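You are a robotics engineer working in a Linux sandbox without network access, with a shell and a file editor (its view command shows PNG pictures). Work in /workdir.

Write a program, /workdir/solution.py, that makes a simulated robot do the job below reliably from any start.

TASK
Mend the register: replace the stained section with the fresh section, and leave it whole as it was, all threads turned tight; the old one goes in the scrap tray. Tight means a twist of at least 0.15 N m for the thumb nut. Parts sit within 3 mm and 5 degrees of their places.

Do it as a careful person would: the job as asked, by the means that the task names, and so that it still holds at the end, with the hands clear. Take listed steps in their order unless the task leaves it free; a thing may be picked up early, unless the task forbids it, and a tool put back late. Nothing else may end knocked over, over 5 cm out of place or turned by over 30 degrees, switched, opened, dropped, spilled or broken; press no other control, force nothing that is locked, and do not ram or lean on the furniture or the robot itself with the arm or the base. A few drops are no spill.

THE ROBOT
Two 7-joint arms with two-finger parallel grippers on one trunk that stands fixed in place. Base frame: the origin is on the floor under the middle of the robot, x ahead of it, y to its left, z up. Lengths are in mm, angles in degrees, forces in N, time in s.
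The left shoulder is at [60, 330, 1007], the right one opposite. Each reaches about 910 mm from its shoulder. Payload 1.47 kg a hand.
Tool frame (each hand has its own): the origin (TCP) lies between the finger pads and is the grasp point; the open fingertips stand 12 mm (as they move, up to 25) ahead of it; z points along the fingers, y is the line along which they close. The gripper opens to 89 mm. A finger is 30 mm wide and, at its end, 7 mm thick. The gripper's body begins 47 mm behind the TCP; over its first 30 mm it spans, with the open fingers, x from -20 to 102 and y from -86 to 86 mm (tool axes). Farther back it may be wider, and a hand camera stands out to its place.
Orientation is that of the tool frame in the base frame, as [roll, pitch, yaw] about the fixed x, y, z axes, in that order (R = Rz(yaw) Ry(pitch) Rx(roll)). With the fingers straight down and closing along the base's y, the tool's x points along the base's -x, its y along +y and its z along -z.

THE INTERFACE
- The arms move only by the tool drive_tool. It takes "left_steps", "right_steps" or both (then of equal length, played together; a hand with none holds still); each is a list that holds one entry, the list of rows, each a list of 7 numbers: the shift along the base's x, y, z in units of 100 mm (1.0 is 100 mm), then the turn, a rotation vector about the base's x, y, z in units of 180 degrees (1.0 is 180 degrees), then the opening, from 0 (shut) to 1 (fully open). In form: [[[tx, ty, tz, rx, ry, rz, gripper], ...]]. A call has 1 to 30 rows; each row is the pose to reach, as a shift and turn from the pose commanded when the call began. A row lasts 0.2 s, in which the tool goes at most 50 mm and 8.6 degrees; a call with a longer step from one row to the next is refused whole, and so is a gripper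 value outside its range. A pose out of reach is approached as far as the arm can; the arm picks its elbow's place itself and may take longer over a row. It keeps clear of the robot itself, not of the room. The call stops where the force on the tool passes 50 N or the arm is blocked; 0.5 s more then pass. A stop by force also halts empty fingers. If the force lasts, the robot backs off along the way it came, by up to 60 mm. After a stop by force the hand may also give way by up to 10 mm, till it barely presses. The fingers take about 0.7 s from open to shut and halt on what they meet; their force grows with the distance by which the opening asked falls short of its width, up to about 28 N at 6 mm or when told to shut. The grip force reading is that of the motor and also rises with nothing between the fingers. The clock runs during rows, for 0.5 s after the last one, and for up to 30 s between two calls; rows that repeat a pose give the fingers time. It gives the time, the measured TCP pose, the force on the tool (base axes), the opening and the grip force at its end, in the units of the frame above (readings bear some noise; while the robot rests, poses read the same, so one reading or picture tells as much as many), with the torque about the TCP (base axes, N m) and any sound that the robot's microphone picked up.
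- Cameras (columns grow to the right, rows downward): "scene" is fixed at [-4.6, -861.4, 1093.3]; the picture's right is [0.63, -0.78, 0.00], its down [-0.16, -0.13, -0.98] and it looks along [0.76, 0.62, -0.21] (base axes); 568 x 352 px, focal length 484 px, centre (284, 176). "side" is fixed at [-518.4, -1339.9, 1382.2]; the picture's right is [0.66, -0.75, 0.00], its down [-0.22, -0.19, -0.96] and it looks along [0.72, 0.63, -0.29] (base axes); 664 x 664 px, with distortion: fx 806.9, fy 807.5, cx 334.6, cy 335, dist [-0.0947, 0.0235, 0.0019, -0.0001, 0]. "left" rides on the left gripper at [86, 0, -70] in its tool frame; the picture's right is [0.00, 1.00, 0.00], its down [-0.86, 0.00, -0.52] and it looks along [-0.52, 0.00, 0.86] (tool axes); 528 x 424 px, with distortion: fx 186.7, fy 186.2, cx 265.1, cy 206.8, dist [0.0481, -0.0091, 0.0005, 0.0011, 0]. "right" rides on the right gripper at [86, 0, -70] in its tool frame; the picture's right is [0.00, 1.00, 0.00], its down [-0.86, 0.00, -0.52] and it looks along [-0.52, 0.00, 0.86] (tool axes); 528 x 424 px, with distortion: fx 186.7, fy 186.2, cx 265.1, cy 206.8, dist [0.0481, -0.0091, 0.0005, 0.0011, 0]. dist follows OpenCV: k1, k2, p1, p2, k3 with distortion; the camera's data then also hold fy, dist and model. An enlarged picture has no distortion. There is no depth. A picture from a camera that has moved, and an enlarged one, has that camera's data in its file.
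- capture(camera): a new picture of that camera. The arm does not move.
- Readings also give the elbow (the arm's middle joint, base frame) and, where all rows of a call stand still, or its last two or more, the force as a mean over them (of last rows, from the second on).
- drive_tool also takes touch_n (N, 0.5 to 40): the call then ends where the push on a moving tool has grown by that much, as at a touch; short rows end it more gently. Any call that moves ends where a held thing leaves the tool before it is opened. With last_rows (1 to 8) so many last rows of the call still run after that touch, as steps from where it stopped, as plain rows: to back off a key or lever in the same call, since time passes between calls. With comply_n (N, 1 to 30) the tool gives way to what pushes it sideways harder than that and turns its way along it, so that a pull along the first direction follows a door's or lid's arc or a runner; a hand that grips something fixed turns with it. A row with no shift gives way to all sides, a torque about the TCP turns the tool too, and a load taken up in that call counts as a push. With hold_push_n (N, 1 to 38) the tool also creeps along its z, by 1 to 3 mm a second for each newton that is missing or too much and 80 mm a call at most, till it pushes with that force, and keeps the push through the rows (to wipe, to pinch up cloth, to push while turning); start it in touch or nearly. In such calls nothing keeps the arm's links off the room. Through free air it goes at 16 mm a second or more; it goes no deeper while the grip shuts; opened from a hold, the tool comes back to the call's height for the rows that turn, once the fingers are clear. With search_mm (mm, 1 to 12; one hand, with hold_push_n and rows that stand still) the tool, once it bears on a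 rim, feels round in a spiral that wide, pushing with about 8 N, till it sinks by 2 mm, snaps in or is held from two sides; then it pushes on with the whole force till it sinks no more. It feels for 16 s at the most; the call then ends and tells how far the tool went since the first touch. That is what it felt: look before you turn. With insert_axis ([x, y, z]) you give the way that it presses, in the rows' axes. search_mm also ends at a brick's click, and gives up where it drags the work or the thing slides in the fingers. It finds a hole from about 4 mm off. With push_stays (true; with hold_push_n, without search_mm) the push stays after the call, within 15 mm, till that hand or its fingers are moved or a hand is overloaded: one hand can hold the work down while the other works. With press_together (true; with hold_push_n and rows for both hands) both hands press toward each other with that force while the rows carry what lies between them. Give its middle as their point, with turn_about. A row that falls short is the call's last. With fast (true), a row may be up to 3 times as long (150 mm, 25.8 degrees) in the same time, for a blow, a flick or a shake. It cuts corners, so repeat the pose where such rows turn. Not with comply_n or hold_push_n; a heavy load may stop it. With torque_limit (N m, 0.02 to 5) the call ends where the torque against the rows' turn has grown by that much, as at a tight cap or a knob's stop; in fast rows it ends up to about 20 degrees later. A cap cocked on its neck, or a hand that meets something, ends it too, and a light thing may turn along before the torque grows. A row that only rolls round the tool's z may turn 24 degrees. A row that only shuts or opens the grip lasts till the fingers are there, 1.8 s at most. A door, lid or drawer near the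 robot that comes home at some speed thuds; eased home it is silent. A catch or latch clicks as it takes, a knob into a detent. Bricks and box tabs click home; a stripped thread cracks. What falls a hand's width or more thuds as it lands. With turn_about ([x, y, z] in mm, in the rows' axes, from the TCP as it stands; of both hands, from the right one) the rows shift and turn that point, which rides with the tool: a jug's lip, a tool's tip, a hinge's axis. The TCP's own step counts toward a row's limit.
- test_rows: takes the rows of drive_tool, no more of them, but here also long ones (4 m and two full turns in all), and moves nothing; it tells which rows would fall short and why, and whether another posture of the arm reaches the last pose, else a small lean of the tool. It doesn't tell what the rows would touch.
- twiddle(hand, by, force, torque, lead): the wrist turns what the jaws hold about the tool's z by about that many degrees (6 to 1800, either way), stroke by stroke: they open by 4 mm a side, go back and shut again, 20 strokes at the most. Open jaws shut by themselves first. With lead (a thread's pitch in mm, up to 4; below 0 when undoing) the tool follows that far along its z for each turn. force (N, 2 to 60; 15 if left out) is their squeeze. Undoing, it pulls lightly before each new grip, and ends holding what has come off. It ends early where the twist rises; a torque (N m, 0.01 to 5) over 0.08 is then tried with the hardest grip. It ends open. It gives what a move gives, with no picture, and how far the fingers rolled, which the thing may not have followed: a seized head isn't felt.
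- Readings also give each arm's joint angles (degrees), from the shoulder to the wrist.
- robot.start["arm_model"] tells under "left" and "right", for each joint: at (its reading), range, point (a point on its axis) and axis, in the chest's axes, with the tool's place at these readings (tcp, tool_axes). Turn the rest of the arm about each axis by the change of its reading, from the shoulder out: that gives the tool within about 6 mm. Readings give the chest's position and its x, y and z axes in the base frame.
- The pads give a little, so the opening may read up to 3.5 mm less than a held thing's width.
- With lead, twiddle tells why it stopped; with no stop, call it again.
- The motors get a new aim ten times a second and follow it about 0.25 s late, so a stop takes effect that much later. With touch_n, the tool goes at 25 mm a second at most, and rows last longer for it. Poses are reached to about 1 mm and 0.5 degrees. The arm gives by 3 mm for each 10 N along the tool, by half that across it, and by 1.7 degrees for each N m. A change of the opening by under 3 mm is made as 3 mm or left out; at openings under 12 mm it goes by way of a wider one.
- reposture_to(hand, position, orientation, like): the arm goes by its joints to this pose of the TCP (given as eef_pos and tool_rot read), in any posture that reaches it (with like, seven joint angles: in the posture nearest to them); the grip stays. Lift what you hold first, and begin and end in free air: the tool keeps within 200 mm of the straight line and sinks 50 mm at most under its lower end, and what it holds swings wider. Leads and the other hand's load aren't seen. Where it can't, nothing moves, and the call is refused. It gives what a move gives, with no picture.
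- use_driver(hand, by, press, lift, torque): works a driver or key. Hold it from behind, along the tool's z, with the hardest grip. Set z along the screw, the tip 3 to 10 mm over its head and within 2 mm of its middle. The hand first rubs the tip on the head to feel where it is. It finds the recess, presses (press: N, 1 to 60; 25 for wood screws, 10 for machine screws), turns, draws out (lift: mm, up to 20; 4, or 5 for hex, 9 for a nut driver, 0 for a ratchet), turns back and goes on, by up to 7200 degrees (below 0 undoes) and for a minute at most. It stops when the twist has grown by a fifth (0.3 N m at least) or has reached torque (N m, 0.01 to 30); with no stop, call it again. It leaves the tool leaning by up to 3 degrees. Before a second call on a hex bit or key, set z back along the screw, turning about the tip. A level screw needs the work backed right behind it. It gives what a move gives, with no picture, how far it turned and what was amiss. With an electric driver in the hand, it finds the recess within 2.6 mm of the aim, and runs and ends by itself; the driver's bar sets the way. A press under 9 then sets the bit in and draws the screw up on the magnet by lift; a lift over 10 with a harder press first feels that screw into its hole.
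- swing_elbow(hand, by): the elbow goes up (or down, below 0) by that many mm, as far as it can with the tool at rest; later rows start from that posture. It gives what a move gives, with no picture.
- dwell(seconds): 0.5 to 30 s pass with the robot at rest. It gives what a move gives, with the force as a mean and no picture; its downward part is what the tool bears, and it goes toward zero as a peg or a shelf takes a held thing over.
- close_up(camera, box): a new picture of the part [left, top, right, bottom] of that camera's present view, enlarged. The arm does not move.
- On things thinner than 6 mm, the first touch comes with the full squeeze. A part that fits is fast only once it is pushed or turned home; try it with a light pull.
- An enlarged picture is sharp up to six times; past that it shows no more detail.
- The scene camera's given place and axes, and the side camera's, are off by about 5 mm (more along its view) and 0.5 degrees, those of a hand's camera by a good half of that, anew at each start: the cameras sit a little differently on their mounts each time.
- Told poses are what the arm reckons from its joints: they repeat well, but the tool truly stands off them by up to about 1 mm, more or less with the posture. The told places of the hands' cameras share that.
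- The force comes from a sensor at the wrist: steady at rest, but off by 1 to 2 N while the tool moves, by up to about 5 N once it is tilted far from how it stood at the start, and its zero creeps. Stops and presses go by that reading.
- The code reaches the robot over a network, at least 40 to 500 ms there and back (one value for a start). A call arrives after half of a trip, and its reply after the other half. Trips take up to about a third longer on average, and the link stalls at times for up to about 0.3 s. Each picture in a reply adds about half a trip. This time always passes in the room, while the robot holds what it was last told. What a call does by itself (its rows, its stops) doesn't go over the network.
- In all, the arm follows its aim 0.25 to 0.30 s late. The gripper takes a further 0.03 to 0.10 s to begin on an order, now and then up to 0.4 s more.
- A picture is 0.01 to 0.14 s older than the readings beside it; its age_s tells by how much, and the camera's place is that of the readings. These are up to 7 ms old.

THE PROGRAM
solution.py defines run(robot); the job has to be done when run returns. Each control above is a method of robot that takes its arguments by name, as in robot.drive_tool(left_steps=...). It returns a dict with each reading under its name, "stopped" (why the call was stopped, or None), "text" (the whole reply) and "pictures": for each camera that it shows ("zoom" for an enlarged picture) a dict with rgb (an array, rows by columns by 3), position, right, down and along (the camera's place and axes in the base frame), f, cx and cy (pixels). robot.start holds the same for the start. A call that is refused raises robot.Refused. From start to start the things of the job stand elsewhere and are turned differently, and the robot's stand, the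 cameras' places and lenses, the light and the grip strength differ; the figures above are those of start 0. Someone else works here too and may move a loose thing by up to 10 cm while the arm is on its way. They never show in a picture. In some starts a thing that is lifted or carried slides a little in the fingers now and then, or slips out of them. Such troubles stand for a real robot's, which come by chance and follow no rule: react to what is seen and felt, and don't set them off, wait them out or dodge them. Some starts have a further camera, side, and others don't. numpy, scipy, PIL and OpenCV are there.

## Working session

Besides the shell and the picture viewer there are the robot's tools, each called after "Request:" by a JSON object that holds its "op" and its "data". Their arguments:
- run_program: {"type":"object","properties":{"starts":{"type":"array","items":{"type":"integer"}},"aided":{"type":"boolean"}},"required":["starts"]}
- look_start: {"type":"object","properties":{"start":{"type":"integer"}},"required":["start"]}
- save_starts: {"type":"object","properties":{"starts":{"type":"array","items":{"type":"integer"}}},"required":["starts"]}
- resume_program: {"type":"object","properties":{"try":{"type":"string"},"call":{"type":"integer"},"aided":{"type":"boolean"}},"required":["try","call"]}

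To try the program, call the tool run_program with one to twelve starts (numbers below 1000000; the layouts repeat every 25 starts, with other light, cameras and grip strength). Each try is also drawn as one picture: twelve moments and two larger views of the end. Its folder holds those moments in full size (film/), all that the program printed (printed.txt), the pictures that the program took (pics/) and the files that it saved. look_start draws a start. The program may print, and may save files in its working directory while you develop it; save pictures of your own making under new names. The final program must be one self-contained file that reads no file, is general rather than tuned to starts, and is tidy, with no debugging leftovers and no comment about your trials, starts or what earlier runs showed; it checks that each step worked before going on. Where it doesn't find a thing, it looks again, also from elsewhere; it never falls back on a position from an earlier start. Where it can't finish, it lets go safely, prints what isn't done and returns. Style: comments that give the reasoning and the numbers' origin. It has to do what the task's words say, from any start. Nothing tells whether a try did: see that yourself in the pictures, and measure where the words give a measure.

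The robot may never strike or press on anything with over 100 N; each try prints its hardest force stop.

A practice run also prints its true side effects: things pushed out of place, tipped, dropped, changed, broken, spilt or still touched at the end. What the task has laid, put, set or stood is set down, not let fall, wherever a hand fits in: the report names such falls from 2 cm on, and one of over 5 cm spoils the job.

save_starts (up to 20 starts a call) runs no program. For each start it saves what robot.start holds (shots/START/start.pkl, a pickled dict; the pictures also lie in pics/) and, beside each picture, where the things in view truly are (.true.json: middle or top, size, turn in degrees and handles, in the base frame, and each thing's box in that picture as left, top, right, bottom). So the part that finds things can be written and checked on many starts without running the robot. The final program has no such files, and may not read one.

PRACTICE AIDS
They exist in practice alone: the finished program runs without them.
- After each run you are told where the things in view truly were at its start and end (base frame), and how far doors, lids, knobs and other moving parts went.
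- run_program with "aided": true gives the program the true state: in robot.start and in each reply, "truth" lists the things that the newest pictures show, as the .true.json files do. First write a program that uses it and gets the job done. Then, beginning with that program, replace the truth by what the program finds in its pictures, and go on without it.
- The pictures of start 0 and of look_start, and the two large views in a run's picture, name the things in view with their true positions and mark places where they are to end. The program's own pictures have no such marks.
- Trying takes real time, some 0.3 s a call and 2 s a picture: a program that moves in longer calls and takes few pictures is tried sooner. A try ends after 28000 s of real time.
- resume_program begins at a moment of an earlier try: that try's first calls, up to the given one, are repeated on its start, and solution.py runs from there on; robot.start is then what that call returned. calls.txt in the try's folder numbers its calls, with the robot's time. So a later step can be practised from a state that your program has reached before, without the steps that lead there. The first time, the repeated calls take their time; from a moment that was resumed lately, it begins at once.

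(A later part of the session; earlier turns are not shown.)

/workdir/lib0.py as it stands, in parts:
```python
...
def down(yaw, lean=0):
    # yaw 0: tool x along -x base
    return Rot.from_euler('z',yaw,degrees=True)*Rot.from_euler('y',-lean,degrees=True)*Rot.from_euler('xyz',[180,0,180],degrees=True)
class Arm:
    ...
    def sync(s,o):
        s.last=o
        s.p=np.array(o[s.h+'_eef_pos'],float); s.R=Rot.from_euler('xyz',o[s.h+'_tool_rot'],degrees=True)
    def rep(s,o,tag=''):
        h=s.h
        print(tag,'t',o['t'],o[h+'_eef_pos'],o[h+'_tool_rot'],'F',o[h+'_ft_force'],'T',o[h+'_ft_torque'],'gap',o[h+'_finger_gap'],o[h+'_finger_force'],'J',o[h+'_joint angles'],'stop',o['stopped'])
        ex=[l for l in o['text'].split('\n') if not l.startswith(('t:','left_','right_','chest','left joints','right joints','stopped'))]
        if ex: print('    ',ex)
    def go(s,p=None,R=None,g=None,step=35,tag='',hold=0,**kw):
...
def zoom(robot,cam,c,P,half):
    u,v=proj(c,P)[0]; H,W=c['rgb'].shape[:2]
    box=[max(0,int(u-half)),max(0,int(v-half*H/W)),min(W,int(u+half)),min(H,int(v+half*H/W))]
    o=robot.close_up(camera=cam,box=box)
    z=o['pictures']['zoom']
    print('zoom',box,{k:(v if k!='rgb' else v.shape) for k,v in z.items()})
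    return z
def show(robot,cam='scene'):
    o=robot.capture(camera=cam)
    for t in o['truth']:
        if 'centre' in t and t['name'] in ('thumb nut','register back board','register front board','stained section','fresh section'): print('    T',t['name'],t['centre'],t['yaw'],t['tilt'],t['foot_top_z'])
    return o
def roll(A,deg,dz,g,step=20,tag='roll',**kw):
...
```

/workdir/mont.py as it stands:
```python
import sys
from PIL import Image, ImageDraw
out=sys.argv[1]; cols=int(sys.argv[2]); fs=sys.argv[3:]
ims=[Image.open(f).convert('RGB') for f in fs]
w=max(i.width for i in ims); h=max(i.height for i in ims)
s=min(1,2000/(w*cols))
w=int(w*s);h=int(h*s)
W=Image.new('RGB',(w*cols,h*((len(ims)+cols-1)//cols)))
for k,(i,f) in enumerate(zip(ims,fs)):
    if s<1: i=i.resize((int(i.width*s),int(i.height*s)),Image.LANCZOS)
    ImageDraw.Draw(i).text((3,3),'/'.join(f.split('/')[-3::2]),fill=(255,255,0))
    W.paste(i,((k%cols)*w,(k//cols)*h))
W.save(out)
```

```bash
cd /workdir; d=$(ls -d runs/* | tail -1); grep -vE "T (fresh|stained|register front)|^zoom|^open" $d/printed.txt | sed -E 's/ J \[.*, ([-0-9.]+)\] stop/ J7 \1/' | cut -c1-170
```

```text
['stopped', 'text', 't', 'left_eef_pos', 'left_tool_rot', 'left_ft_force', 'left_ft_torque', 'left_finger_gap', 'left_finger_force', 'left_joint angles', 'left_elbow', 'r
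 cmd [615.8 -56.1 862.9] t 261.2 [616.2, -55.6, 862.9] [-179.3, 1.1, -160.1] F [-0.2, -0.1, -0.7] T [0.02, -0.03, 0.0] gap 22.1 28.2 J7 -157.3 None
 cmd [ 690. -110.  860.] t 263.5 [690.1, -109.3, 860.5] [179.7, -0.1, 150.3] F [-0.3, 0.0, -0.7] T [-0.01, -0.03, -0.01] gap 22.1 27.6 J7 -120.9 None
 cmd [ 690. -110.  795.] t 264.8 [690.3, -109.8, 794.8] [179.8, -0.1, 150.3] F [-0.4, -0.1, -0.6] T [0.02, -0.05, 0.01] gap 22.1 28.2 J7 -119.9 None
setdown cmd [ 690. -110.  780.] t 267.1 [690.3, -109.5, 784.9] [179.8, -0.1, 150.3] F [0.0, -0.1, 0.3] T [0.04, -0.04, 0.01] gap 22.1 28.5 J7 -119.8 stopped in row 9 (rig
 cmd [ 690.3 -109.5  784.9] t 268.1 [690.3, -109.6, 784.8] [179.8, -0.1, 150.4] F [-0.2, 0.0, -0.1] T [0.0, -0.03, 0.01] gap 39.6 0.1 J7 -119.8 None
 cmd [ 690.3 -109.5  809.9] t 269.0 [689.5, -110.0, 809.4] [179.8, -0.2, 150.3] F [-0.3, 0.0, -0.4] T [0.0, -0.02, 0.0] gap 39.6 0.0 J7 -120.1 None
    T register back board [588.0, -7.0, 788.0] -75.0 0 [757.0, 819.0]
    T thumb nut [589.0, 50.0, 814.0] -75.0 0 [808.0, 819.0]
    T thumb nut [691.0, -110.0, 762.0] 128.0 0 [757.0, 768.0]
 cmd [ 690.3 -109.5  909.9] t 270.5 [690.4, -109.5, 909.8] [-180.0, -0.3, 149.9] F [0.0, 0.0, -0.3] T [0.0, -0.01, 0.02] gap 39.6 0.0 J7 -121.6 None
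 cmd [ 450. -300. 1000.] t 273.1 [449.7, -300.3, 999.3] [179.8, -0.1, 149.9] F [-0.3, -0.2, -0.3] T [0.02, -0.03, 0.01] gap 39.6 0.1 J7 -152.4 None
 cmd [589.3  50.  884. ] t 276.8 [588.9, 52.0, 884.6] [179.8, 0.1, -139.9] F [-0.2, 0.1, 0.0] T [0.0, -0.03, -0.01] gap 36.3 0.0 J7 -122.9 None
 cmd [589.3  50.  836. ] t 279.4 [589.1, 50.2, 836.6] [179.8, 0.1, -139.9] F [-0.2, -0.1, 0.0] T [0.03, -0.03, 0.0] gap 36.3 0.1 J7 -123.7 None
shut cmd [589.3  50.  836. ] t 280.4 [588.9, 50.1, 836.3] [179.8, 0.1, -140.0] F [0.0, -0.1, 0.1] T [0.03, 0.04, -0.04] gap 22.3 27.8 J7 -124.3 None
break t 281.7 [588.0, 50.3, 836.1] [179.9, 0.1, -135.4] F [-0.6, 0.2, 0.1] T [0.03, -0.02, -0.19] gap 22.3 27.3 J7 -120.0 None
break t 282.9 [588.5, 50.1, 836.1] [179.9, -0.1, -130.2] F [-1.8, -0.4, 0.1] T [0.03, -0.05, -0.16] gap 22.3 28.0 J7 -115.3 None
break t 284.1 [588.3, 50.1, 836.1] [180.0, -0.2, -125.4] F [-0.6, 0.0, -0.1] T [-0.01, -0.03, -0.12] gap 22.3 28.0 J7 -110.9 None
break t 285.4 [588.6, 51.0, 836.0] [-180.0, -0.1, -120.1] F [-0.8, 0.0, 0.0] T [0.04, -0.01, -0.1] gap 22.3 28.3 J7 -105.9 None
break t 286.6 [588.2, 50.5, 836.1] [-179.9, -0.2, -115.4] F [-0.5, 0.3, -0.1] T [0.02, -0.02, -0.12] gap 22.3 27.4 J7 -101.5 None
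break t 287.9 [588.1, 50.6, 836.0] [-180.0, 0.0, -110.5] F [-2.6, 0.5, 1.0] T [-0.01, 0.0, -0.15] gap 22.3 28.2 J7 -97.7 None
roll t 290.9 [588.5, 49.9, 836.3] [-179.7, 0.0, 130.0] F [-0.3, -0.2, -1.8] T [0.03, 0.01, -0.04] gap 22.3 27.6 J7 126.4 None
back t 295.1 [588.2, 50.8, 836.8] [179.9, 0.0, -140.2] F [-0.3, 0.1, 0.4] T [-0.01, -0.05, -0.01] gap 32.4 0.1 J7 -124.8 None
shut cmd [589.3  50.  836.8] t 296.1 [588.8, 50.8, 837.5] [180.0, 0.1, -140.1] F [0.6, 0.2, 0.4] T [0.0, -0.03, -0.03] gap 22.3 28.4 J7 -124.8 None
roll t 299.1 [588.9, 50.4, 837.7] [-179.8, 0.1, 130.1] F [-0.8, -0.1, 0.0] T [0.03, 0.02, 0.01] gap 22.3 27.7 J7 126.2 None
back t 303.3 [589.0, 50.5, 838.2] [-179.9, 0.0, -140.1] F [-0.4, -0.7, 0.1] T [0.1, -0.05, 0.0] gap 32.4 0.1 J7 -124.9 None
shut cmd [589.3  50.  837.5] t 304.4 [588.7, 50.5, 838.0] [179.9, -0.1, -140.0] F [-0.7, -0.7, 0.2] T [0.07, -0.01, -0.01] gap 22.3 28.0 J7 -124.9 None
roll t 307.4 [588.1, 50.5, 838.5] [-179.8, 0.1, 130.1] F [-1.0, 0.3, -0.1] T [0.01, -0.01, 0.02] gap 22.3 28.2 J7 126.1 None
back t 311.5 [588.6, 50.6, 839.0] [-179.9, 0.0, -140.3] F [0.1, -0.2, 0.3] T [0.04, 0.02, 0.0] gap 32.4 0.0 J7 -125.3 None
shut cmd [589.3  50.  838.2] t 312.5 [588.7, 50.9, 838.5] [-179.9, 0.1, -139.8] F [0.3, 0.0, -0.1] T [0.04, -0.02, -0.01] gap 22.3 27.6 J7 -124.9 None
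roll t 315.5 [588.6, 50.6, 838.8] [-179.9, 0.0, 130.0] F [-0.7, 0.3, 0.0] T [0.0, 0.05, 0.01] gap 22.3 27.7 J7 126.4 None
back t 320.4 [588.1, 49.7, 839.1] [-179.9, -0.1, -140.2] F [-0.2, -0.2, 0.3] T [0.04, -0.04, -0.01] gap 32.4 0.1 J7 -125.1 None
shut cmd [589.3  50.  839. ] t 321.4 [588.0, 50.0, 839.1] [-179.9, -0.1, -140.1] F [-0.6, 0.5, 0.5] T [0.06, -0.01, 0.01] gap 22.1 28.0 J7 -125.1 None
roll t 324.5 [588.1, 49.4, 839.5] [-179.9, 0.1, 130.1] F [-0.3, 0.3, -2.4] T [0.04, -0.02, -0.01] gap 22.1 28.1 J7 126.1 None
back t 329.4 [588.6, 50.9, 840.6] [-180.0, 0.1, -140.4] F [0.0, -0.1, 0.0] T [0.03, -0.02, 0.01] gap 32.4 0.1 J7 -124.8 None
shut cmd [589.3  50.  839.8] t 330.4 [588.7, 50.8, 840.3] [-179.9, 0.1, -140.0] F [0.2, -0.5, 0.4] T [0.03, -0.04, 0.0] gap 22.1 28.0 J7 -124.5 None
roll t 333.4 [588.8, 50.8, 840.6] [-179.8, 0.1, 130.2] F [-0.2, 0.1, -0.1] T [0.02, -0.02, -0.03] gap 22.1 28.0 J7 126.2 None
back t 337.5 [588.1, 50.0, 840.4] [-180.0, -0.2, -140.3] F [-0.4, -0.4, 0.2] T [0.05, -0.05, -0.01] gap 32.4 0.0 J7 -125.6 None
shut cmd [589.3  50.  840.5] t 338.5 [588.4, 50.8, 840.4] [-180.0, -0.2, -140.2] F [-0.7, 0.3, 0.5] T [0.08, -0.04, -0.02] gap 22.1 27.9 J7 -125.5 None
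roll t 341.6 [588.5, 50.3, 840.8] [-179.9, 0.1, 130.2] F [-0.1, -0.1, -2.6] T [0.03, -0.03, 0.01] gap 22.1 27.3 J7 126.0 None
pull cmd [589.3  50.  842.2] t 342.8 [588.7, 50.5, 840.7] [-179.8, 0.2, 130.0] F [0.3, -0.6, -2.8] T [0.07, -0.03, 0.01] gap 22.1 28.0 J7 125.9 None
unpull cmd [589.3  50.  841.2] t 344.0 [588.6, 50.6, 840.7] [-179.8, 0.1, 130.0] F [0.3, -0.4, -2.7] T [0.06, -0.03, 0.01] gap 22.1 27.6 J7 125.8 None
    T register back board [622.0, 4.0, 788.0] -38.0 0 [757.0, 819.0]
    T thumb nut [588.0, 50.0, 819.0] 17.0 0 [814.0, 825.0]
    T thumb nut [691.0, -110.0, 762.0] 128.0 0 [757.0, 768.0]
back t 348.4 [588.4, 50.7, 841.4] [180.0, 0.1, -140.3] F [0.0, -0.1, 0.2] T [0.03, 0.0, -0.01] gap 32.4 0.0 J7 -125.0 None
shut cmd [589.3  50.  841.2] t 349.4 [588.3, 50.6, 841.4] [180.0, 0.1, -140.2] F [-0.1, 0.1, 0.4] T [0.01, -0.01, -0.02] gap 22.1 28.3 J7 -125.0 None
roll t 352.5 [588.5, 51.0, 841.7] [-179.8, 0.1, 130.2] F [-0.5, 0.3, -0.6] T [-0.05, 0.03, 0.01] gap 22.1 28.1 J7 125.9 None
pull cmd [589.3  50.  843. ] t 353.7 [588.5, 51.0, 841.8] [-179.9, 0.1, 130.0] F [0.4, 0.0, -2.1] T [-0.02, 0.0, 0.0] gap 22.1 28.4 J7 125.8 None
unpull cmd [589.3  50.  842. ] t 354.9 [588.5, 51.0, 841.8] [-179.9, 0.1, 130.0] F [0.2, -0.1, -2.2] T [0.01, -0.01, 0.0] gap 22.1 27.3 J7 125.8 None
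    T register back board [622.0, 4.0, 788.0] -38.0 0 [757.0, 819.0]
    T thumb nut [588.0, 51.0, 820.0] -73.0 0 [814.0, 825.0]
    T thumb nut [691.0, -110.0, 762.0] 128.0 0 [757.0, 768.0]
back t 359.2 [588.7, 51.2, 841.8] [180.0, 0.0, -140.0] F [0.2, 0.0, 0.3] T [0.01, 0.03, 0.0] gap 32.4 0.0 J7 -125.5 None
shut cmd [589.3  50.  842. ] t 360.2 [588.5, 50.7, 842.3] [180.0, 0.0, -140.0] F [0.6, 0.3, 0.4] T [0.05, -0.03, -0.02] gap 22.1 27.8 J7 -125.4 None
roll t 363.2 [588.5, 50.4, 843.0] [-179.9, -0.2, 130.3] F [-0.2, 0.0, -0.3] T [0.01, -0.03, -0.01] gap 22.1 28.1 J7 126.2 None
pull cmd [589.3  50.  843.8] t 364.4 [588.5, 50.5, 843.9] [-179.9, -0.2, 130.1] F [0.0, -0.1, -0.5] T [0.02, -0.01, -0.01] gap 22.1 28.1 J7 126.1 None
unpull cmd [589.3  50.  842.8] t 365.7 [588.5, 50.8, 842.5] [-179.9, -0.2, 130.1] F [0.2, -0.3, -0.3] T [0.04, 0.0, -0.01] gap 22.1 28.1 J7 126.0 None
    T register back board [622.0, 4.0, 788.0] -38.0 0 [757.0, 819.0]
    T thumb nut [588.0, 51.0, 821.0] -162.0 0 [815.0, 826.0]
    T thumb nut [691.0, -110.0, 762.0] 128.0 0 [757.0, 768.0]
back t 369.9 [588.9, 50.3, 843.9] [-179.7, 0.2, -140.2] F [0.3, -0.1, 0.1] T [0.03, 0.04, -0.01] gap 32.4 0.0 J7 -125.5 None
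shut cmd [589.3  50.  842.8] t 370.9 [588.4, 50.7, 842.8] [-179.8, 0.2, -140.1] F [0.3, -0.2, 0.5] T [0.04, 0.02, 0.0] gap 22.1 28.1 J7 -125.5 None
roll t 374.0 [588.7, 50.4, 843.9] [-180.0, 0.0, 129.9] F [0.0, -0.1, -0.1] T [0.03, 0.0, 0.0] gap 22.1 27.9 J7 125.8 None
pull cmd [589.3  50.  844.5] t 375.2 [588.6, 50.5, 845.1] [-180.0, 0.0, 129.9] F [-0.2, -0.1, -0.3] T [0.04, -0.03, 0.0] gap 22.1 28.0 J7 125.9 None
unpull cmd [589.3  50.  843.5] t 376.4 [588.6, 50.3, 843.6] [-180.0, 0.0, 129.9] F [0.1, -0.1, 0.0] T [0.02, 0.0, 0.0] gap 22.1 28.2 J7 125.9 None
    T register back board [622.0, 4.0, 788.0] -38.0 0 [757.0, 819.0]
    T thumb nut [588.0, 51.0, 821.0] 108.0 1 [816.0, 827.0]
    T thumb nut [691.0, -110.0, 762.0] 128.0 0 [757.0, 768.0]
```

```bash
cd /workdir; tail -3 runs/006_start1/calls.txt; sed -i "s/'J',o\[h+'_joint angles'\],'stop',o\['stopped'\])/'J7',o[h+'_joint angles'][6],'stop',o['stopped'])/; /print('zoom',box/d" lib0.py; cat lib0.py > solution.py; cat >> solution.py <<'EOF'
def run(robot):
    L=Arm(robot,'left')
    def pic(*pts,half=60):
        c=robot.capture(camera='left')['pictures']['left']
        for P in pts: zoom(robot,'left',c,P,half)
    L.go(L.p+[0,0,15],step=5)
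    L.go([700,60,860],down(180))
    L.go([700,60,792])
    L.go([700,60,780],touch_n=2,step=2,tag='setdown')
    L.go(g=40); L.go(L.p+[0,0,25]); pic([700,60,765])
    L.go(L.p+[0,0,70])
    B=np.array([622.2,4,0.]); a=np.radians(-38); ex=np.array([np.cos(a),np.sin(a),0]); ey=np.array([-np.sin(a),np.cos(a),0]); Z=np.array([0,0,1.])
    P1=B-55*ex+15.3*ey; P2=B+55*ex+15.3*ey
    L.go(B+870*Z,down(142),g=68); pic(P1+815*Z,P2+815*Z)
    L.go(B+(800.5+22.6+2)*Z,step=15); L.go(g=0,tag='grip'); pic(P1+815*Z,P2+815*Z)
    L.go(L.p+30*Z,step=6,tag='lift'); pic(P1+835*Z,P2+835*Z); show(robot)
    L.go(L.p+10*Z)
    L.go([620,150,850],down(180)); L.go([620,150,788]); L.go([620,150,775],touch_n=3,step=2,tag='setdown')
    L.go(g=68); L.go(L.p+40*Z); pic([565,165,765],[675,165,765])
    L.go(L.p+50*Z)
    L.go(B+870*Z,down(142),g=68); pic(P1+815*Z,P2+815*Z)
    L.go(B+(791.5+22.6+2)*Z,step=15); L.go(g=0,tag='grip'); pic(P1+815*Z,P2+815*Z)
    L.go(L.p+40*Z,step=6,tag='lift'); pic(P1+835*Z,P2+835*Z); show(robot)
    for off in (0*ex,1.5*ex,2.5*ey,3.5*ex):
        L.go(B+off+848*Z,down(142),step=6,tag='over')
        L.go(B+off+812*Z,touch_n=4,step=3,tag='insert %s'%off)
        L.go(L.p*[1,1,0]+850*Z,step=8)
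    show(robot)
    L.go(B+70*ey+870*Z)
    pic(P1+815*Z,P2+815*Z)
EOF
```

```text
116 375.2 s drive_tool
117 376.4 s drive_tool
118 376.5 s capture
```

Request:
{"op": "resume_program", "data": {"try": "006_start1", "call": 117, "aided": true}}

```text
start 1: the program ran to its end; ended at 430 s after 64 calls; force stops 0; side effects: register stained is still touched; picture: runs/007_start1/film.png
truly, at the start (base frame, mm): register back board middle [588.0, -6.0, 788.0], turned -75.0 degrees; blue section middle [589.0, -6.0, 769.0], turned -75.0 degrees; pink section middle [589.0, -6.0, 778.0], turned -75.0 degrees; yellow section middle [589.0, -6.0, 787.0], turned -75.0 degrees; fresh section middle [794.0, 160.0, 761.0], turned -42.0 degrees; register front board middle [588.0, -6.0, 804.0], turned -75.0 degrees; thumb nut middle [590.0, 51.0, 814.0], turned -75.0 degrees; thumb nut middle [617.0, -55.0, 814.0], turned -75.0 degrees; stained section middle [589.0, -6.0, 796.0], turned -75.0 degrees; scrap tray top [630.0, -257.0, 761.0], turned -60.0 degrees; scrap tray middle [630.0, -257.0, 769.0], turned -60.0 degrees; short work board middle [681.0, -106.0, 752.0], turned -93.0 degrees
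truly, at the end (base frame, mm): register back board middle [622.0, 4.0, 788.0], turned -38.0 degrees; blue section middle [622.0, 4.0, 769.0], turned -38.0 degrees; pink section middle [622.0, 4.0, 778.0], turned -38.0 degrees; yellow section middle [622.0, 4.0, 787.0], turned -38.0 degrees; fresh section middle [794.0, 160.0, 761.0], turned -42.0 degrees; register front board middle [620.0, 150.0, 761.0], turned 0.0 degrees; thumb nut middle [700.0, 60.0, 762.0], turned -22.0 degrees; thumb nut middle [691.0, -110.0, 762.0], turned 128.0 degrees; stained section middle [665.0, 59.0, 850.0], turned -38.0 degrees; scrap tray top [630.0, -257.0, 761.0], turned -60.0 degrees; short work board middle [681.0, -106.0, 752.0], turned -93.0 degrees; scrap tray middle [630.0, -257.0, 769.0], turned -60.0 degrees; laundry basket middle [1026.0, 32.0, 803.0], turned -95.0 degrees; blue t-shirt middle [1030.0, 40.0, 790.0], its own corners (two of the hem, then the upper outer ends) [[950.0, 39.0, 757.0], [1022.0, 44.0, 757.0], [1071.0, -61.0, 757.0], [982.0, 120.0, 757.0]], the middle of its top edge [1116.0, 10.0, 764.0], 20% lying open
3 J7 -25.9 stop None
over cmd [623.4   3.1 848. ] t 420.0 [622.6, 3.5, 847.9] [179.6, 0.2, -38.1] F [-0.1, 0.0, -0.4] T [0.01, -0.01, 0.01] gap 54.7 27.4 J7 -26.0 stop None
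insert [ 1.18201613 -0.92349221  0.        ] cmd [623.4   3.1 812. ] t 421.3 [623.0, 3.7, 842.7] [179.6, 0.3, -38.1] F [0.1, 0.0, -0.6] T [0.02, 0.02, 0.01] gap 54.7 27.4 J7 -26.0 stop stopped in row 4 (left hand): the force on the tool changed by as much as was asked; the commanded pose now lies on the row's line, as far along as the tool got
 cmd [623.    3.7 850. ] t 422.1 [622.7, 3.7, 850.4] [179.6, 0.3, -38.1] F [0.0, -0.2, -0.5] T [0.04, 0.01, 0.01] gap 54.7 27.9 J7 -25.8 stop None
over cmd [623.7   6.  848. ] t 423.0 [624.5, 6.2, 849.2] [-179.8, -0.2, -38.1] F [0.1, 0.0, -0.4] T [0.02, 0.02, 0.02] gap 54.7 28.2 J7 -26.0 stop None
insert [1.53915369 1.97002688 0.        ] cmd [623.7   6.  812. ] t 424.4 [623.8, 6.0, 843.4] [-179.8, -0.2, -38.1] F [0.0, -0.2, 0.4] T [0.05, -0.03, 0.0] gap 54.7 28.2 J7 -26.0 stop stopped in row 4 (left hand): the force on the tool changed by as much as was asked; the commanded pose now lies on the row's line, as far along as the tool got
 cmd [623.8   6.  850. ] t 425.3 [623.9, 6.2, 848.9] [-179.8, -0.2, -38.1] F [0.0, 0.0, -0.6] T [0.01, 0.01, 0.01] gap 54.7 28.1 J7 -25.9 stop None
over cmd [625.    1.8 848. ] t 426.1 [625.5, 1.9, 848.0] [-179.9, 0.3, -37.6] F [0.0, -0.4, -0.3] T [0.07, -0.01, 0.02] gap 54.7 27.7 J7 -24.7 stop None
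insert [ 2.75803764 -2.15481516  0.        ] cmd [625.    1.8 812. ] t 427.4 [625.8, 2.0, 843.6] [-179.9, 0.2, -37.6] F [0.0, 0.2, 0.9] T [-0.04, -0.05, 0.02] gap 54.7 27.9 J7 -24.8 stop stopped in row 3 (left hand): the force on the tool changed by as much as was asked; the commanded pose now lies on the row's line, as far along as the tool got
 cmd [625.8   2.  850. ] t 428.3 [624.6, 1.7, 849.7] [-179.9, 0.4, -37.6] F [0.0, -0.1, -0.4] T [0.02, 0.0, 0.0] gap 54.7 28.4 J7 -24.5 stop None
    T register back board [622.0, 4.0, 788.0] -38.0 0 [757.0, 819.0]
    T fresh section [794.0, 160.0, 761.0] -42.0 0 [757.0, 766.0]
    T register front board [620.0, 150.0, 761.0] 0.0 0 [757.0, 765.0]
    T thumb nut [700.0, 60.0, 762.0] -22.0 0 [757.0, 768.0]
    T thumb nut [691.0, -110.0, 762.0] 128.0 0 [757.0, 768.0]
    T stained section [625.0, 1.0, 830.0] -38.0 0 [825.0, 835.0]
 cmd [665.3  59.2 870. ] t 429.8 [664.3, 58.8, 870.6] [-179.9, 0.3, -37.6] F [-0.3, 0.1, -0.5] T [-0.01, -0.05, 0.02] gap 54.7 27.8 J7 -29.2 stop None
```

```bash
cd /workdir; d=$(ls -d runs/* | tail -1); grep -E "^(grip|lift|set|over|insert)|T (stained|register)" $d/printed.txt | cut -c1-190; ls $d/pics/*.png | wc -l;  python3 mont.py view/m.png 5 $(ls $d/pics/*.png | tail -26 | sed '1d')
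```

```text
setdown cmd [700.  60. 780.] t 384.6 [699.9, 60.2, 785.4] [-179.9, -0.1, 0.3] F [0.3, 0.0, 0.4] T [0.01, -0.01, 0.01] gap 22.1 27.5 J7 6.0 stop stopped in row 5 (left hand): the force on the
grip cmd [622.2   4.  825.1] t 393.4 [622.2, 4.1, 825.0] [179.9, 0.1, -38.1] F [0.1, 0.0, 0.4] T [0.01, 0.01, 0.01] gap 55.9 27.5 J7 -27.4 stop None
lift cmd [622.2   4.  855.1] t 395.4 [622.1, 3.9, 855.0] [179.9, 0.1, -38.1] F [0.2, -0.2, -0.5] T [0.04, 0.02, 0.0] gap 55.9 27.6 J7 -26.4 stop None
    T register back board [622.0, 4.0, 788.0] -38.0 0 [757.0, 819.0]
    T register front board [622.0, 4.0, 835.0] -38.0 0 [830.0, 839.0]
    T stained section [622.0, 4.0, 796.0] -38.0 0 [792.0, 801.0]
setdown cmd [620. 150. 775.] t 401.2 [620.4, 149.9, 780.9] [180.0, 0.1, -0.2] F [0.4, -0.2, 0.6] T [0.04, 0.06, 0.01] gap 55.9 28.1 J7 -9.7 stop stopped in row 6 (left hand): the force on th
grip cmd [622.2   4.  816.1] t 410.2 [621.9, 4.4, 816.3] [-179.8, -0.2, -38.1] F [-0.3, -0.2, 0.5] T [0.05, -0.02, 0.01] gap 54.7 28.3 J7 -26.9 stop None
lift cmd [622.2   4.  856.1] t 412.6 [622.0, 4.1, 856.3] [-179.8, -0.2, -38.1] F [0.1, -0.1, -0.5] T [0.04, 0.02, 0.01] gap 54.7 27.7 J7 -26.3 stop None
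    T register back board [622.0, 4.0, 788.0] -38.0 0 [757.0, 819.0]
    T register front board [620.0, 150.0, 761.0] 0.0 0 [757.0, 765.0]
    T stained section [622.0, 3.0, 836.0] -38.0 0 [831.0, 840.0]
over cmd [622.2   4.  848. ] t 414.3 [621.9, 3.7, 847.8] [-179.9, -0.2, -38.1] F [-0.2, -0.1, -0.2] T [0.03, -0.02, 0.02] gap 54.7 28.0 J7 -26.4 stop None
insert [ 0. -0.  0.] cmd [622.2   4.  812. ] t 417.5 [622.0, 3.4, 816.1] [-179.8, -0.2, -38.1] F [0.1, 0.1, 0.9] T [0.04, 0.02, 0.01] gap 54.7 27.7 J7 -27.0 stop stopped in row 12 (left hand
over cmd [623.4   3.1 848. ] t 420.0 [622.6, 3.5, 847.9] [179.6, 0.2, -38.1] F [-0.1, 0.0, -0.4] T [0.01, -0.01, 0.01] gap 54.7 27.4 J7 -26.0 stop None
insert [ 1.18201613 -0.92349221  0.        ] cmd [623.4   3.1 812. ] t 421.3 [623.0, 3.7, 842.7] [179.6, 0.3, -38.1] F [0.1, 0.0, -0.6] T [0.02, 0.02, 0.01] gap 54.7 27.4 J7 -26.0 stop stopp
over cmd [623.7   6.  848. ] t 423.0 [624.5, 6.2, 849.2] [-179.8, -0.2, -38.1] F [0.1, 0.0, -0.4] T [0.02, 0.02, 0.02] gap 54.7 28.2 J7 -26.0 stop None
insert [1.53915369 1.97002688 0.        ] cmd [623.7   6.  812. ] t 424.4 [623.8, 6.0, 843.4] [-179.8, -0.2, -38.1] F [0.0, -0.2, 0.4] T [0.05, -0.03, 0.0] gap 54.7 28.2 J7 -26.0 stop stoppe
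over cmd [625.    1.8 848. ] t 426.1 [625.5, 1.9, 848.0] [-179.9, 0.3, -37.6] F [0.0, -0.4, -0.3] T [0.07, -0.01, 0.02] gap 54.7 27.7 J7 -24.7 stop None
insert [ 2.75803764 -2.15481516  0.        ] cmd [625.    1.8 812. ] t 427.4 [625.8, 2.0, 843.6] [-179.9, 0.2, -37.6] F [0.0, 0.2, 0.9] T [-0.04, -0.05, 0.02] gap 54.7 27.9 J7 -24.8 stop sto
    T register back board [622.0, 4.0, 788.0] -38.0 0 [757.0, 819.0]
    T register front board [620.0, 150.0, 761.0] 0.0 0 [757.0, 765.0]
    T stained section [625.0, 1.0, 830.0] -38.0 0 [825.0, 835.0]
29
```

View /workdir/view/m.png

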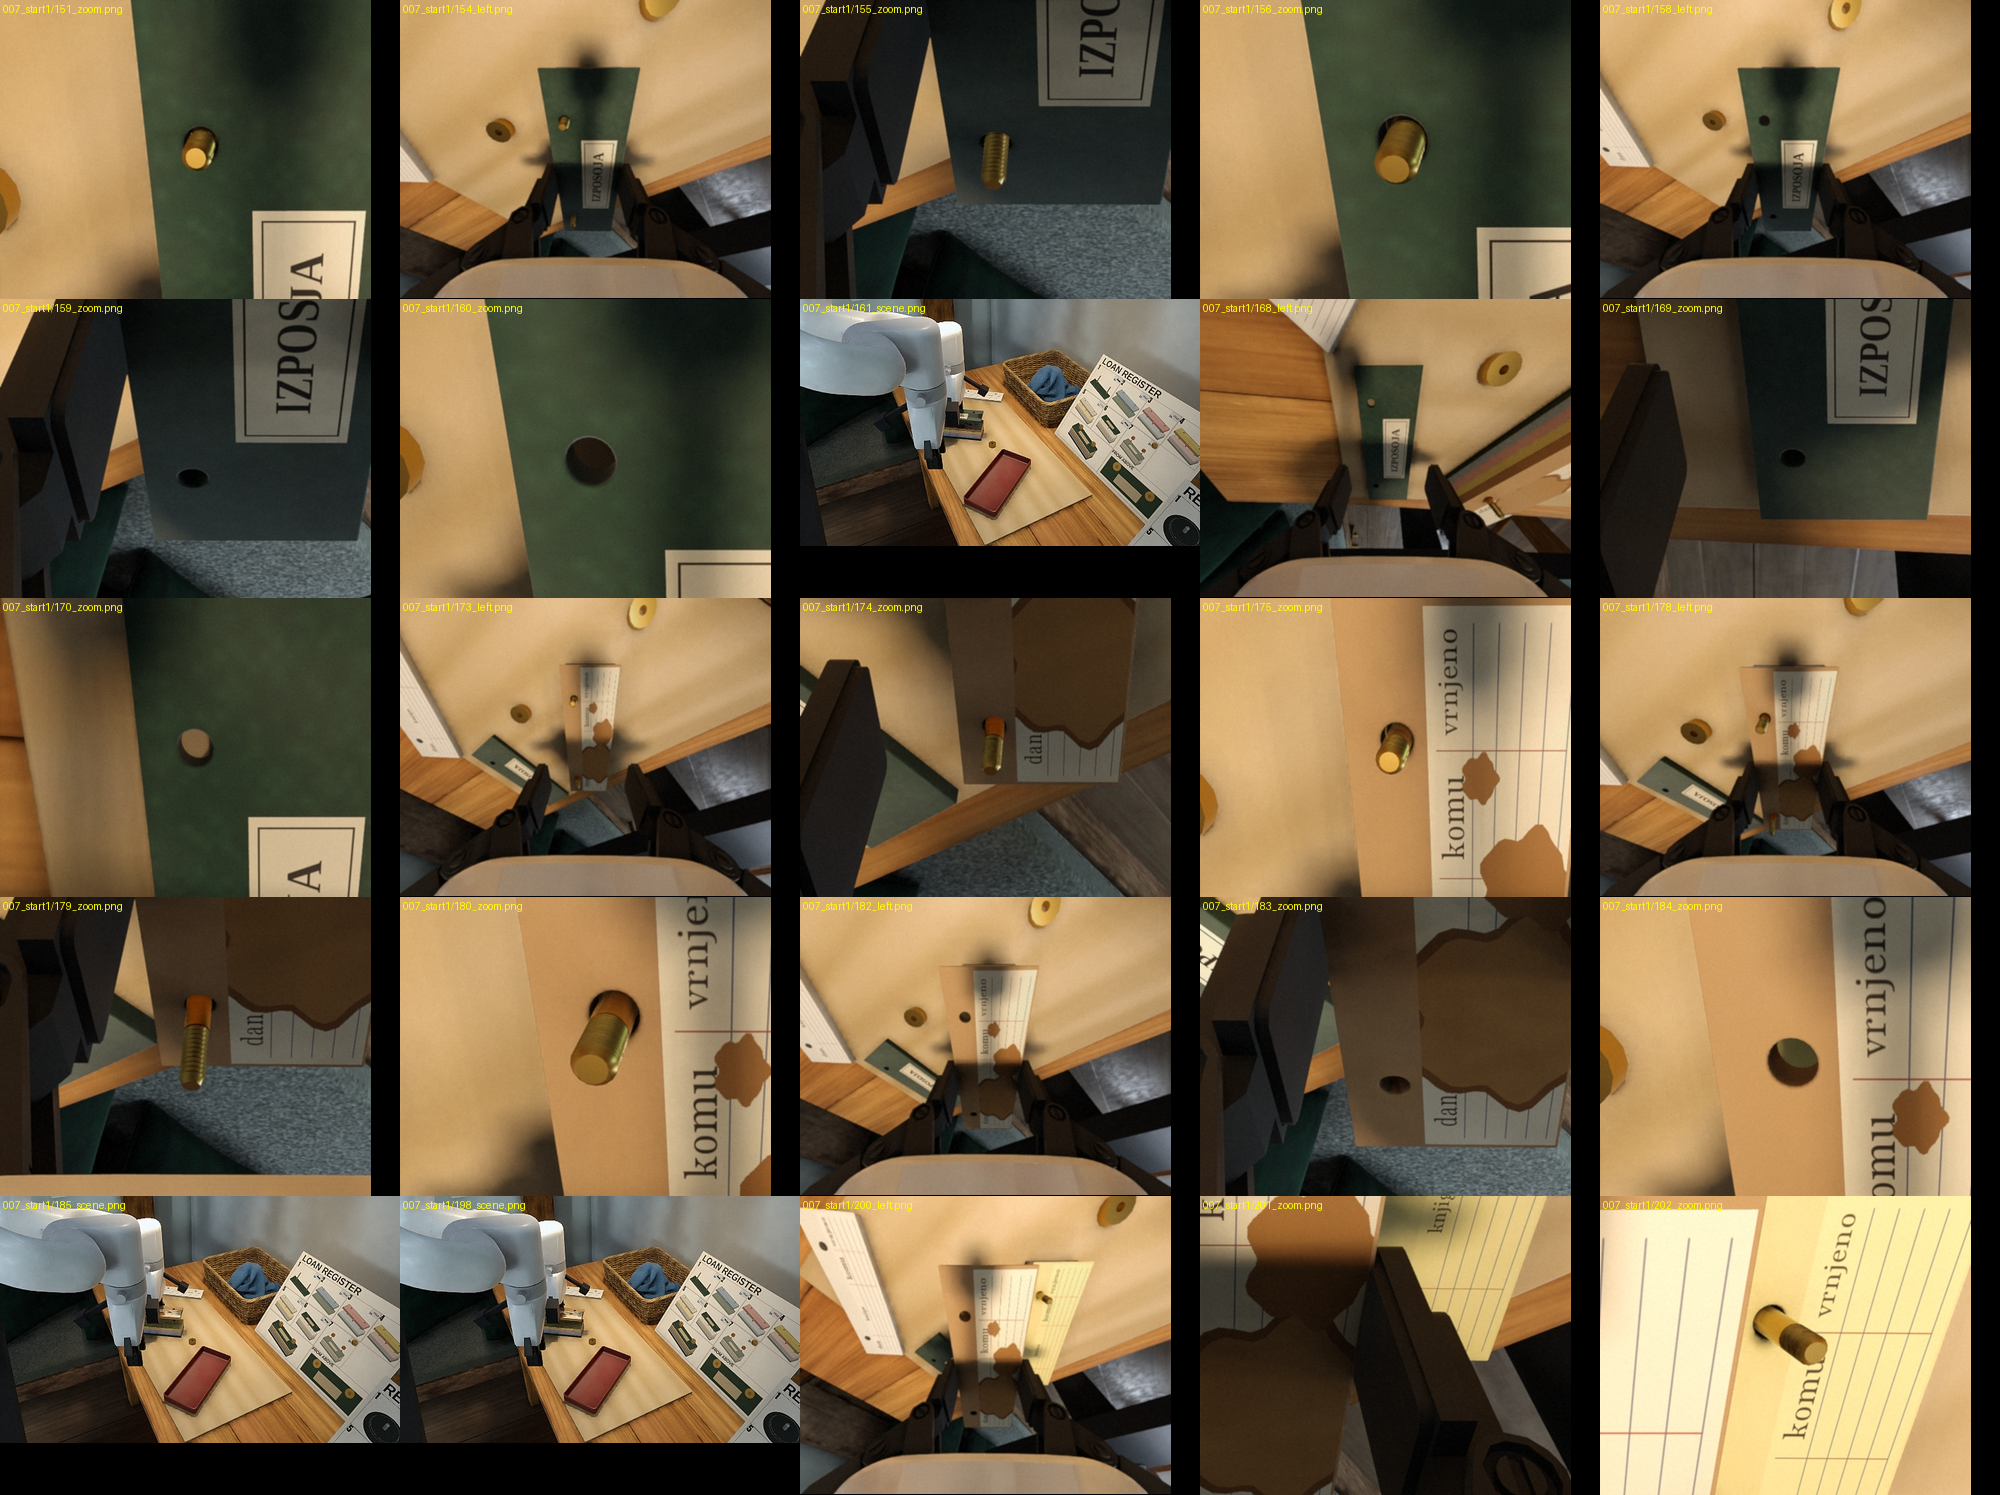

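```bash
cd /workdir; cat lib0.py > solution.py; cat >> solution.py <<'EOF'
def run(robot):
    L=Arm(robot,'left')
    def st():
        o=robot.dwell(seconds=0.5); L.rep(o,'dwell')
        for t in o['truth']:
            if t['name'] in ('thumb nut','register back board') and t['centre'][2]>770: print('    T',t['name'],t['centre'],t['yaw'],t['tilt'])
    robot.capture(camera='scene')
    P=np.array([588.6,50.4,843.6])
    L.go(P+[0,0,15],down(310),step=5)
    for d in ([.3,0,0],[.3,0,0],[.3,0,0],[.3,0,0],[0,0,0],[-.6,0,0],[-.6,0,0],[0,.5,0],[0,.5,0],[0,-1,0],[0,0,-.5],[0,0,-.5],[0,0,-3],[0,0,3],[0,0,-3],[0,0,3]):
        L.go(L.p+d,tag='fine')
    L.go(P+[1.2,0,9])
    L.go(P+[1.2,0,-4],touch_n=3,step=2,tag='lower'); st()
    L.go(hold=3,hold_push_n=5,tag='push'); st()
    roll(L,-270,0,0,step=20,hold_push_n=4); L.sync(L.last); st()
    for i in range(11):
        z=L.last['left_eef_pos'][2]
        L.go(g=32,tag='open')
        roll(L,270,0,32,step=24,tag='back')
        L.go([P[0],P[1],z],down(310),g=0,tag='shut')
        o=roll(L,-270,-0.75,0,step=20,torque_limit=0.08); st()
        if o['stopped']: break
    L.go(hold=5,hold_push_n=18,tag='push'); st()
    for i in range(12):
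        roll(L,-6,0,0,step=3,tag='tight'); st()
EOF
```

```text
(no output)
```

Request:
{"op": "resume_program", "data": {"try": "006_start1", "call": 117, "aided": true}}

```text
start 1: the program ran to its end; ended at 491 s after 81 calls; force stops 0; side effects: register front is still touched; register nut is still touched; picture: runs/008_start1/film.png
truly, at the start (base frame, mm): register back board middle [588.0, -6.0, 788.0], turned -75.0 degrees; blue section middle [589.0, -6.0, 769.0], turned -75.0 degrees; pink section middle [589.0, -6.0, 778.0], turned -75.0 degrees; yellow section middle [589.0, -6.0, 787.0], turned -75.0 degrees; fresh section middle [794.0, 160.0, 761.0], turned -42.0 degrees; register front board middle [588.0, -6.0, 804.0], turned -75.0 degrees; thumb nut middle [590.0, 51.0, 814.0], turned -75.0 degrees; thumb nut middle [617.0, -55.0, 814.0], turned -75.0 degrees; stained section middle [589.0, -6.0, 796.0], turned -75.0 degrees; scrap tray top [630.0, -257.0, 761.0], turned -60.0 degrees; scrap tray middle [630.0, -257.0, 769.0], turned -60.0 degrees; short work board middle [681.0, -106.0, 752.0], turned -93.0 degrees
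truly, at the end (base frame, mm): register back board middle [623.0, 1.0, 788.0], turned -41.0 degrees; blue section middle [623.0, 2.0, 769.0], turned -41.0 degrees; pink section middle [623.0, 2.0, 778.0], turned -42.0 degrees; yellow section middle [623.0, 2.0, 787.0], turned -42.0 degrees; fresh section middle [794.0, 160.0, 761.0], turned -42.0 degrees; register front board middle [622.0, 2.0, 804.0], turned -42.0 degrees; thumb nut middle [592.0, 50.0, 815.0], turned -145.0 degrees; thumb nut middle [691.0, -110.0, 762.0], turned 128.0 degrees; stained section middle [622.0, 3.0, 796.0], turned -42.0 degrees; scrap tray top [630.0, -257.0, 761.0], turned -60.0 degrees; short work board middle [681.0, -106.0, 752.0], turned -93.0 degrees; scrap tray middle [630.0, -257.0, 769.0], turned -60.0 degrees; laundry basket middle [1026.0, 32.0, 803.0], turned -95.0 degrees; blue t-shirt middle [1030.0, 40.0, 790.0], its own corners (two of the hem, then the upper outer ends) [[950.0, 39.0, 757.0], [1022.0, 44.0, 757.0], [1071.0, -61.0, 757.0], [982.0, 120.0, 757.0]], the middle of its top edge [1116.0, 10.0, 764.0], 20% lying open
 815.0] -104.0 0
tight t 476.8 [591.7, 50.2, 833.9] [179.9, 0.6, 93.1] F [-0.7, -0.4, 16.1] T [-0.08, 0.11, 0.24] gap 22.1 27.3 J7 83.7 stop None
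dwell t 477.9 [591.7, 50.3, 833.9] [179.9, 0.6, 93.0] F [-0.6, -0.3, 16.1] T [-0.03, 0.14, 0.19] gap 22.1 28.0 J7 83.6 stop None
    T register back board [624.0, 2.0, 788.0] -39.0 0
    T thumb nut [591.0, 50.0, 815.0] -110.0 0
tight t 478.9 [591.8, 50.3, 833.9] [179.8, 0.6, 87.2] F [-0.2, -0.6, 16.0] T [0.1, 0.34, 0.19] gap 22.1 28.4 J7 77.7 stop None
dwell t 480.0 [591.9, 50.3, 833.9] [179.8, 0.6, 87.1] F [0.0, -0.5, 16.0] T [0.09, 0.34, 0.16] gap 22.1 27.8 J7 77.6 stop None
    T register back board [624.0, 2.0, 788.0] -39.0 0
    T thumb nut [591.0, 50.0, 815.0] -116.0 0
tight t 481.1 [591.7, 50.4, 834.1] [179.9, 0.5, 80.9] F [-1.6, -0.7, 16.5] T [-0.01, 0.17, 0.25] gap 22.1 27.7 J7 71.6 stop None
dwell t 482.1 [591.7, 50.5, 834.1] [179.8, 0.5, 80.7] F [-0.5, -0.5, 16.1] T [-0.02, 0.15, 0.19] gap 22.1 27.1 J7 71.4 stop None
    T register back board [623.0, 2.0, 788.0] -40.0 0
    T thumb nut [591.0, 50.0, 815.0] -122.0 0
tight t 483.2 [591.7, 50.4, 834.1] [179.7, 0.5, 75.2] F [0.2, 0.1, 15.9] T [0.15, 0.31, 0.23] gap 22.1 27.5 J7 65.9 stop None
dwell t 484.3 [591.8, 50.4, 834.1] [179.7, 0.5, 75.1] F [0.2, 0.3, 15.9] T [0.13, 0.31, 0.2] gap 22.1 28.0 J7 65.8 stop None
    T register back board [623.0, 2.0, 788.0] -40.0 0
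    T thumb nut [591.0, 50.0, 815.0] -128.0 0
tight t 485.3 [591.9, 50.3, 834.1] [179.8, 0.4, 69.2] F [0.5, 0.7, 16.0] T [-0.08, 0.19, 0.24] gap 22.1 27.9 J7 60.0 stop None
dwell t 486.4 [591.9, 50.3, 834.1] [179.8, 0.4, 69.1] F [0.4, 0.7, 15.9] T [-0.07, 0.16, 0.22] gap 22.1 27.7 J7 59.9 stop None
    T register back board [623.0, 2.0, 788.0] -40.0 0
    T thumb nut [592.0, 50.0, 815.0] -134.0 0
tight t 487.4 [592.0, 50.3, 834.1] [179.7, 0.4, 63.4] F [-0.4, 0.6, 15.7] T [0.0, 0.16, 0.26] gap 22.1 27.5 J7 54.2 stop None
dwell t 488.5 [592.1, 50.3, 834.1] [179.7, 0.4, 63.3] F [-0.3, 0.6, 15.8] T [0.0, 0.15, 0.23] gap 22.1 27.7 J7 54.2 stop None
    T register back board [623.0, 2.0, 788.0] -40.0 0
    T thumb nut [592.0, 50.0, 815.0] -139.0 0
tight t 489.5 [592.0, 50.2, 834.1] [179.7, 0.4, 57.3] F [1.7, -1.7, 15.2] T [-0.02, 0.23, 0.29] gap 22.1 27.4 J7 48.3 stop None
dwell t 490.6 [592.0, 50.3, 834.1] [179.7, 0.4, 57.2] F [1.6, -1.4, 15.3] T [-0.02, 0.23, 0.23] gap 22.1 27.9 J7 48.1 stop None
    T register back board [623.0, 1.0, 788.0] -41.0 0
    T thumb nut [592.0, 50.0, 815.0] -145.0 0
```

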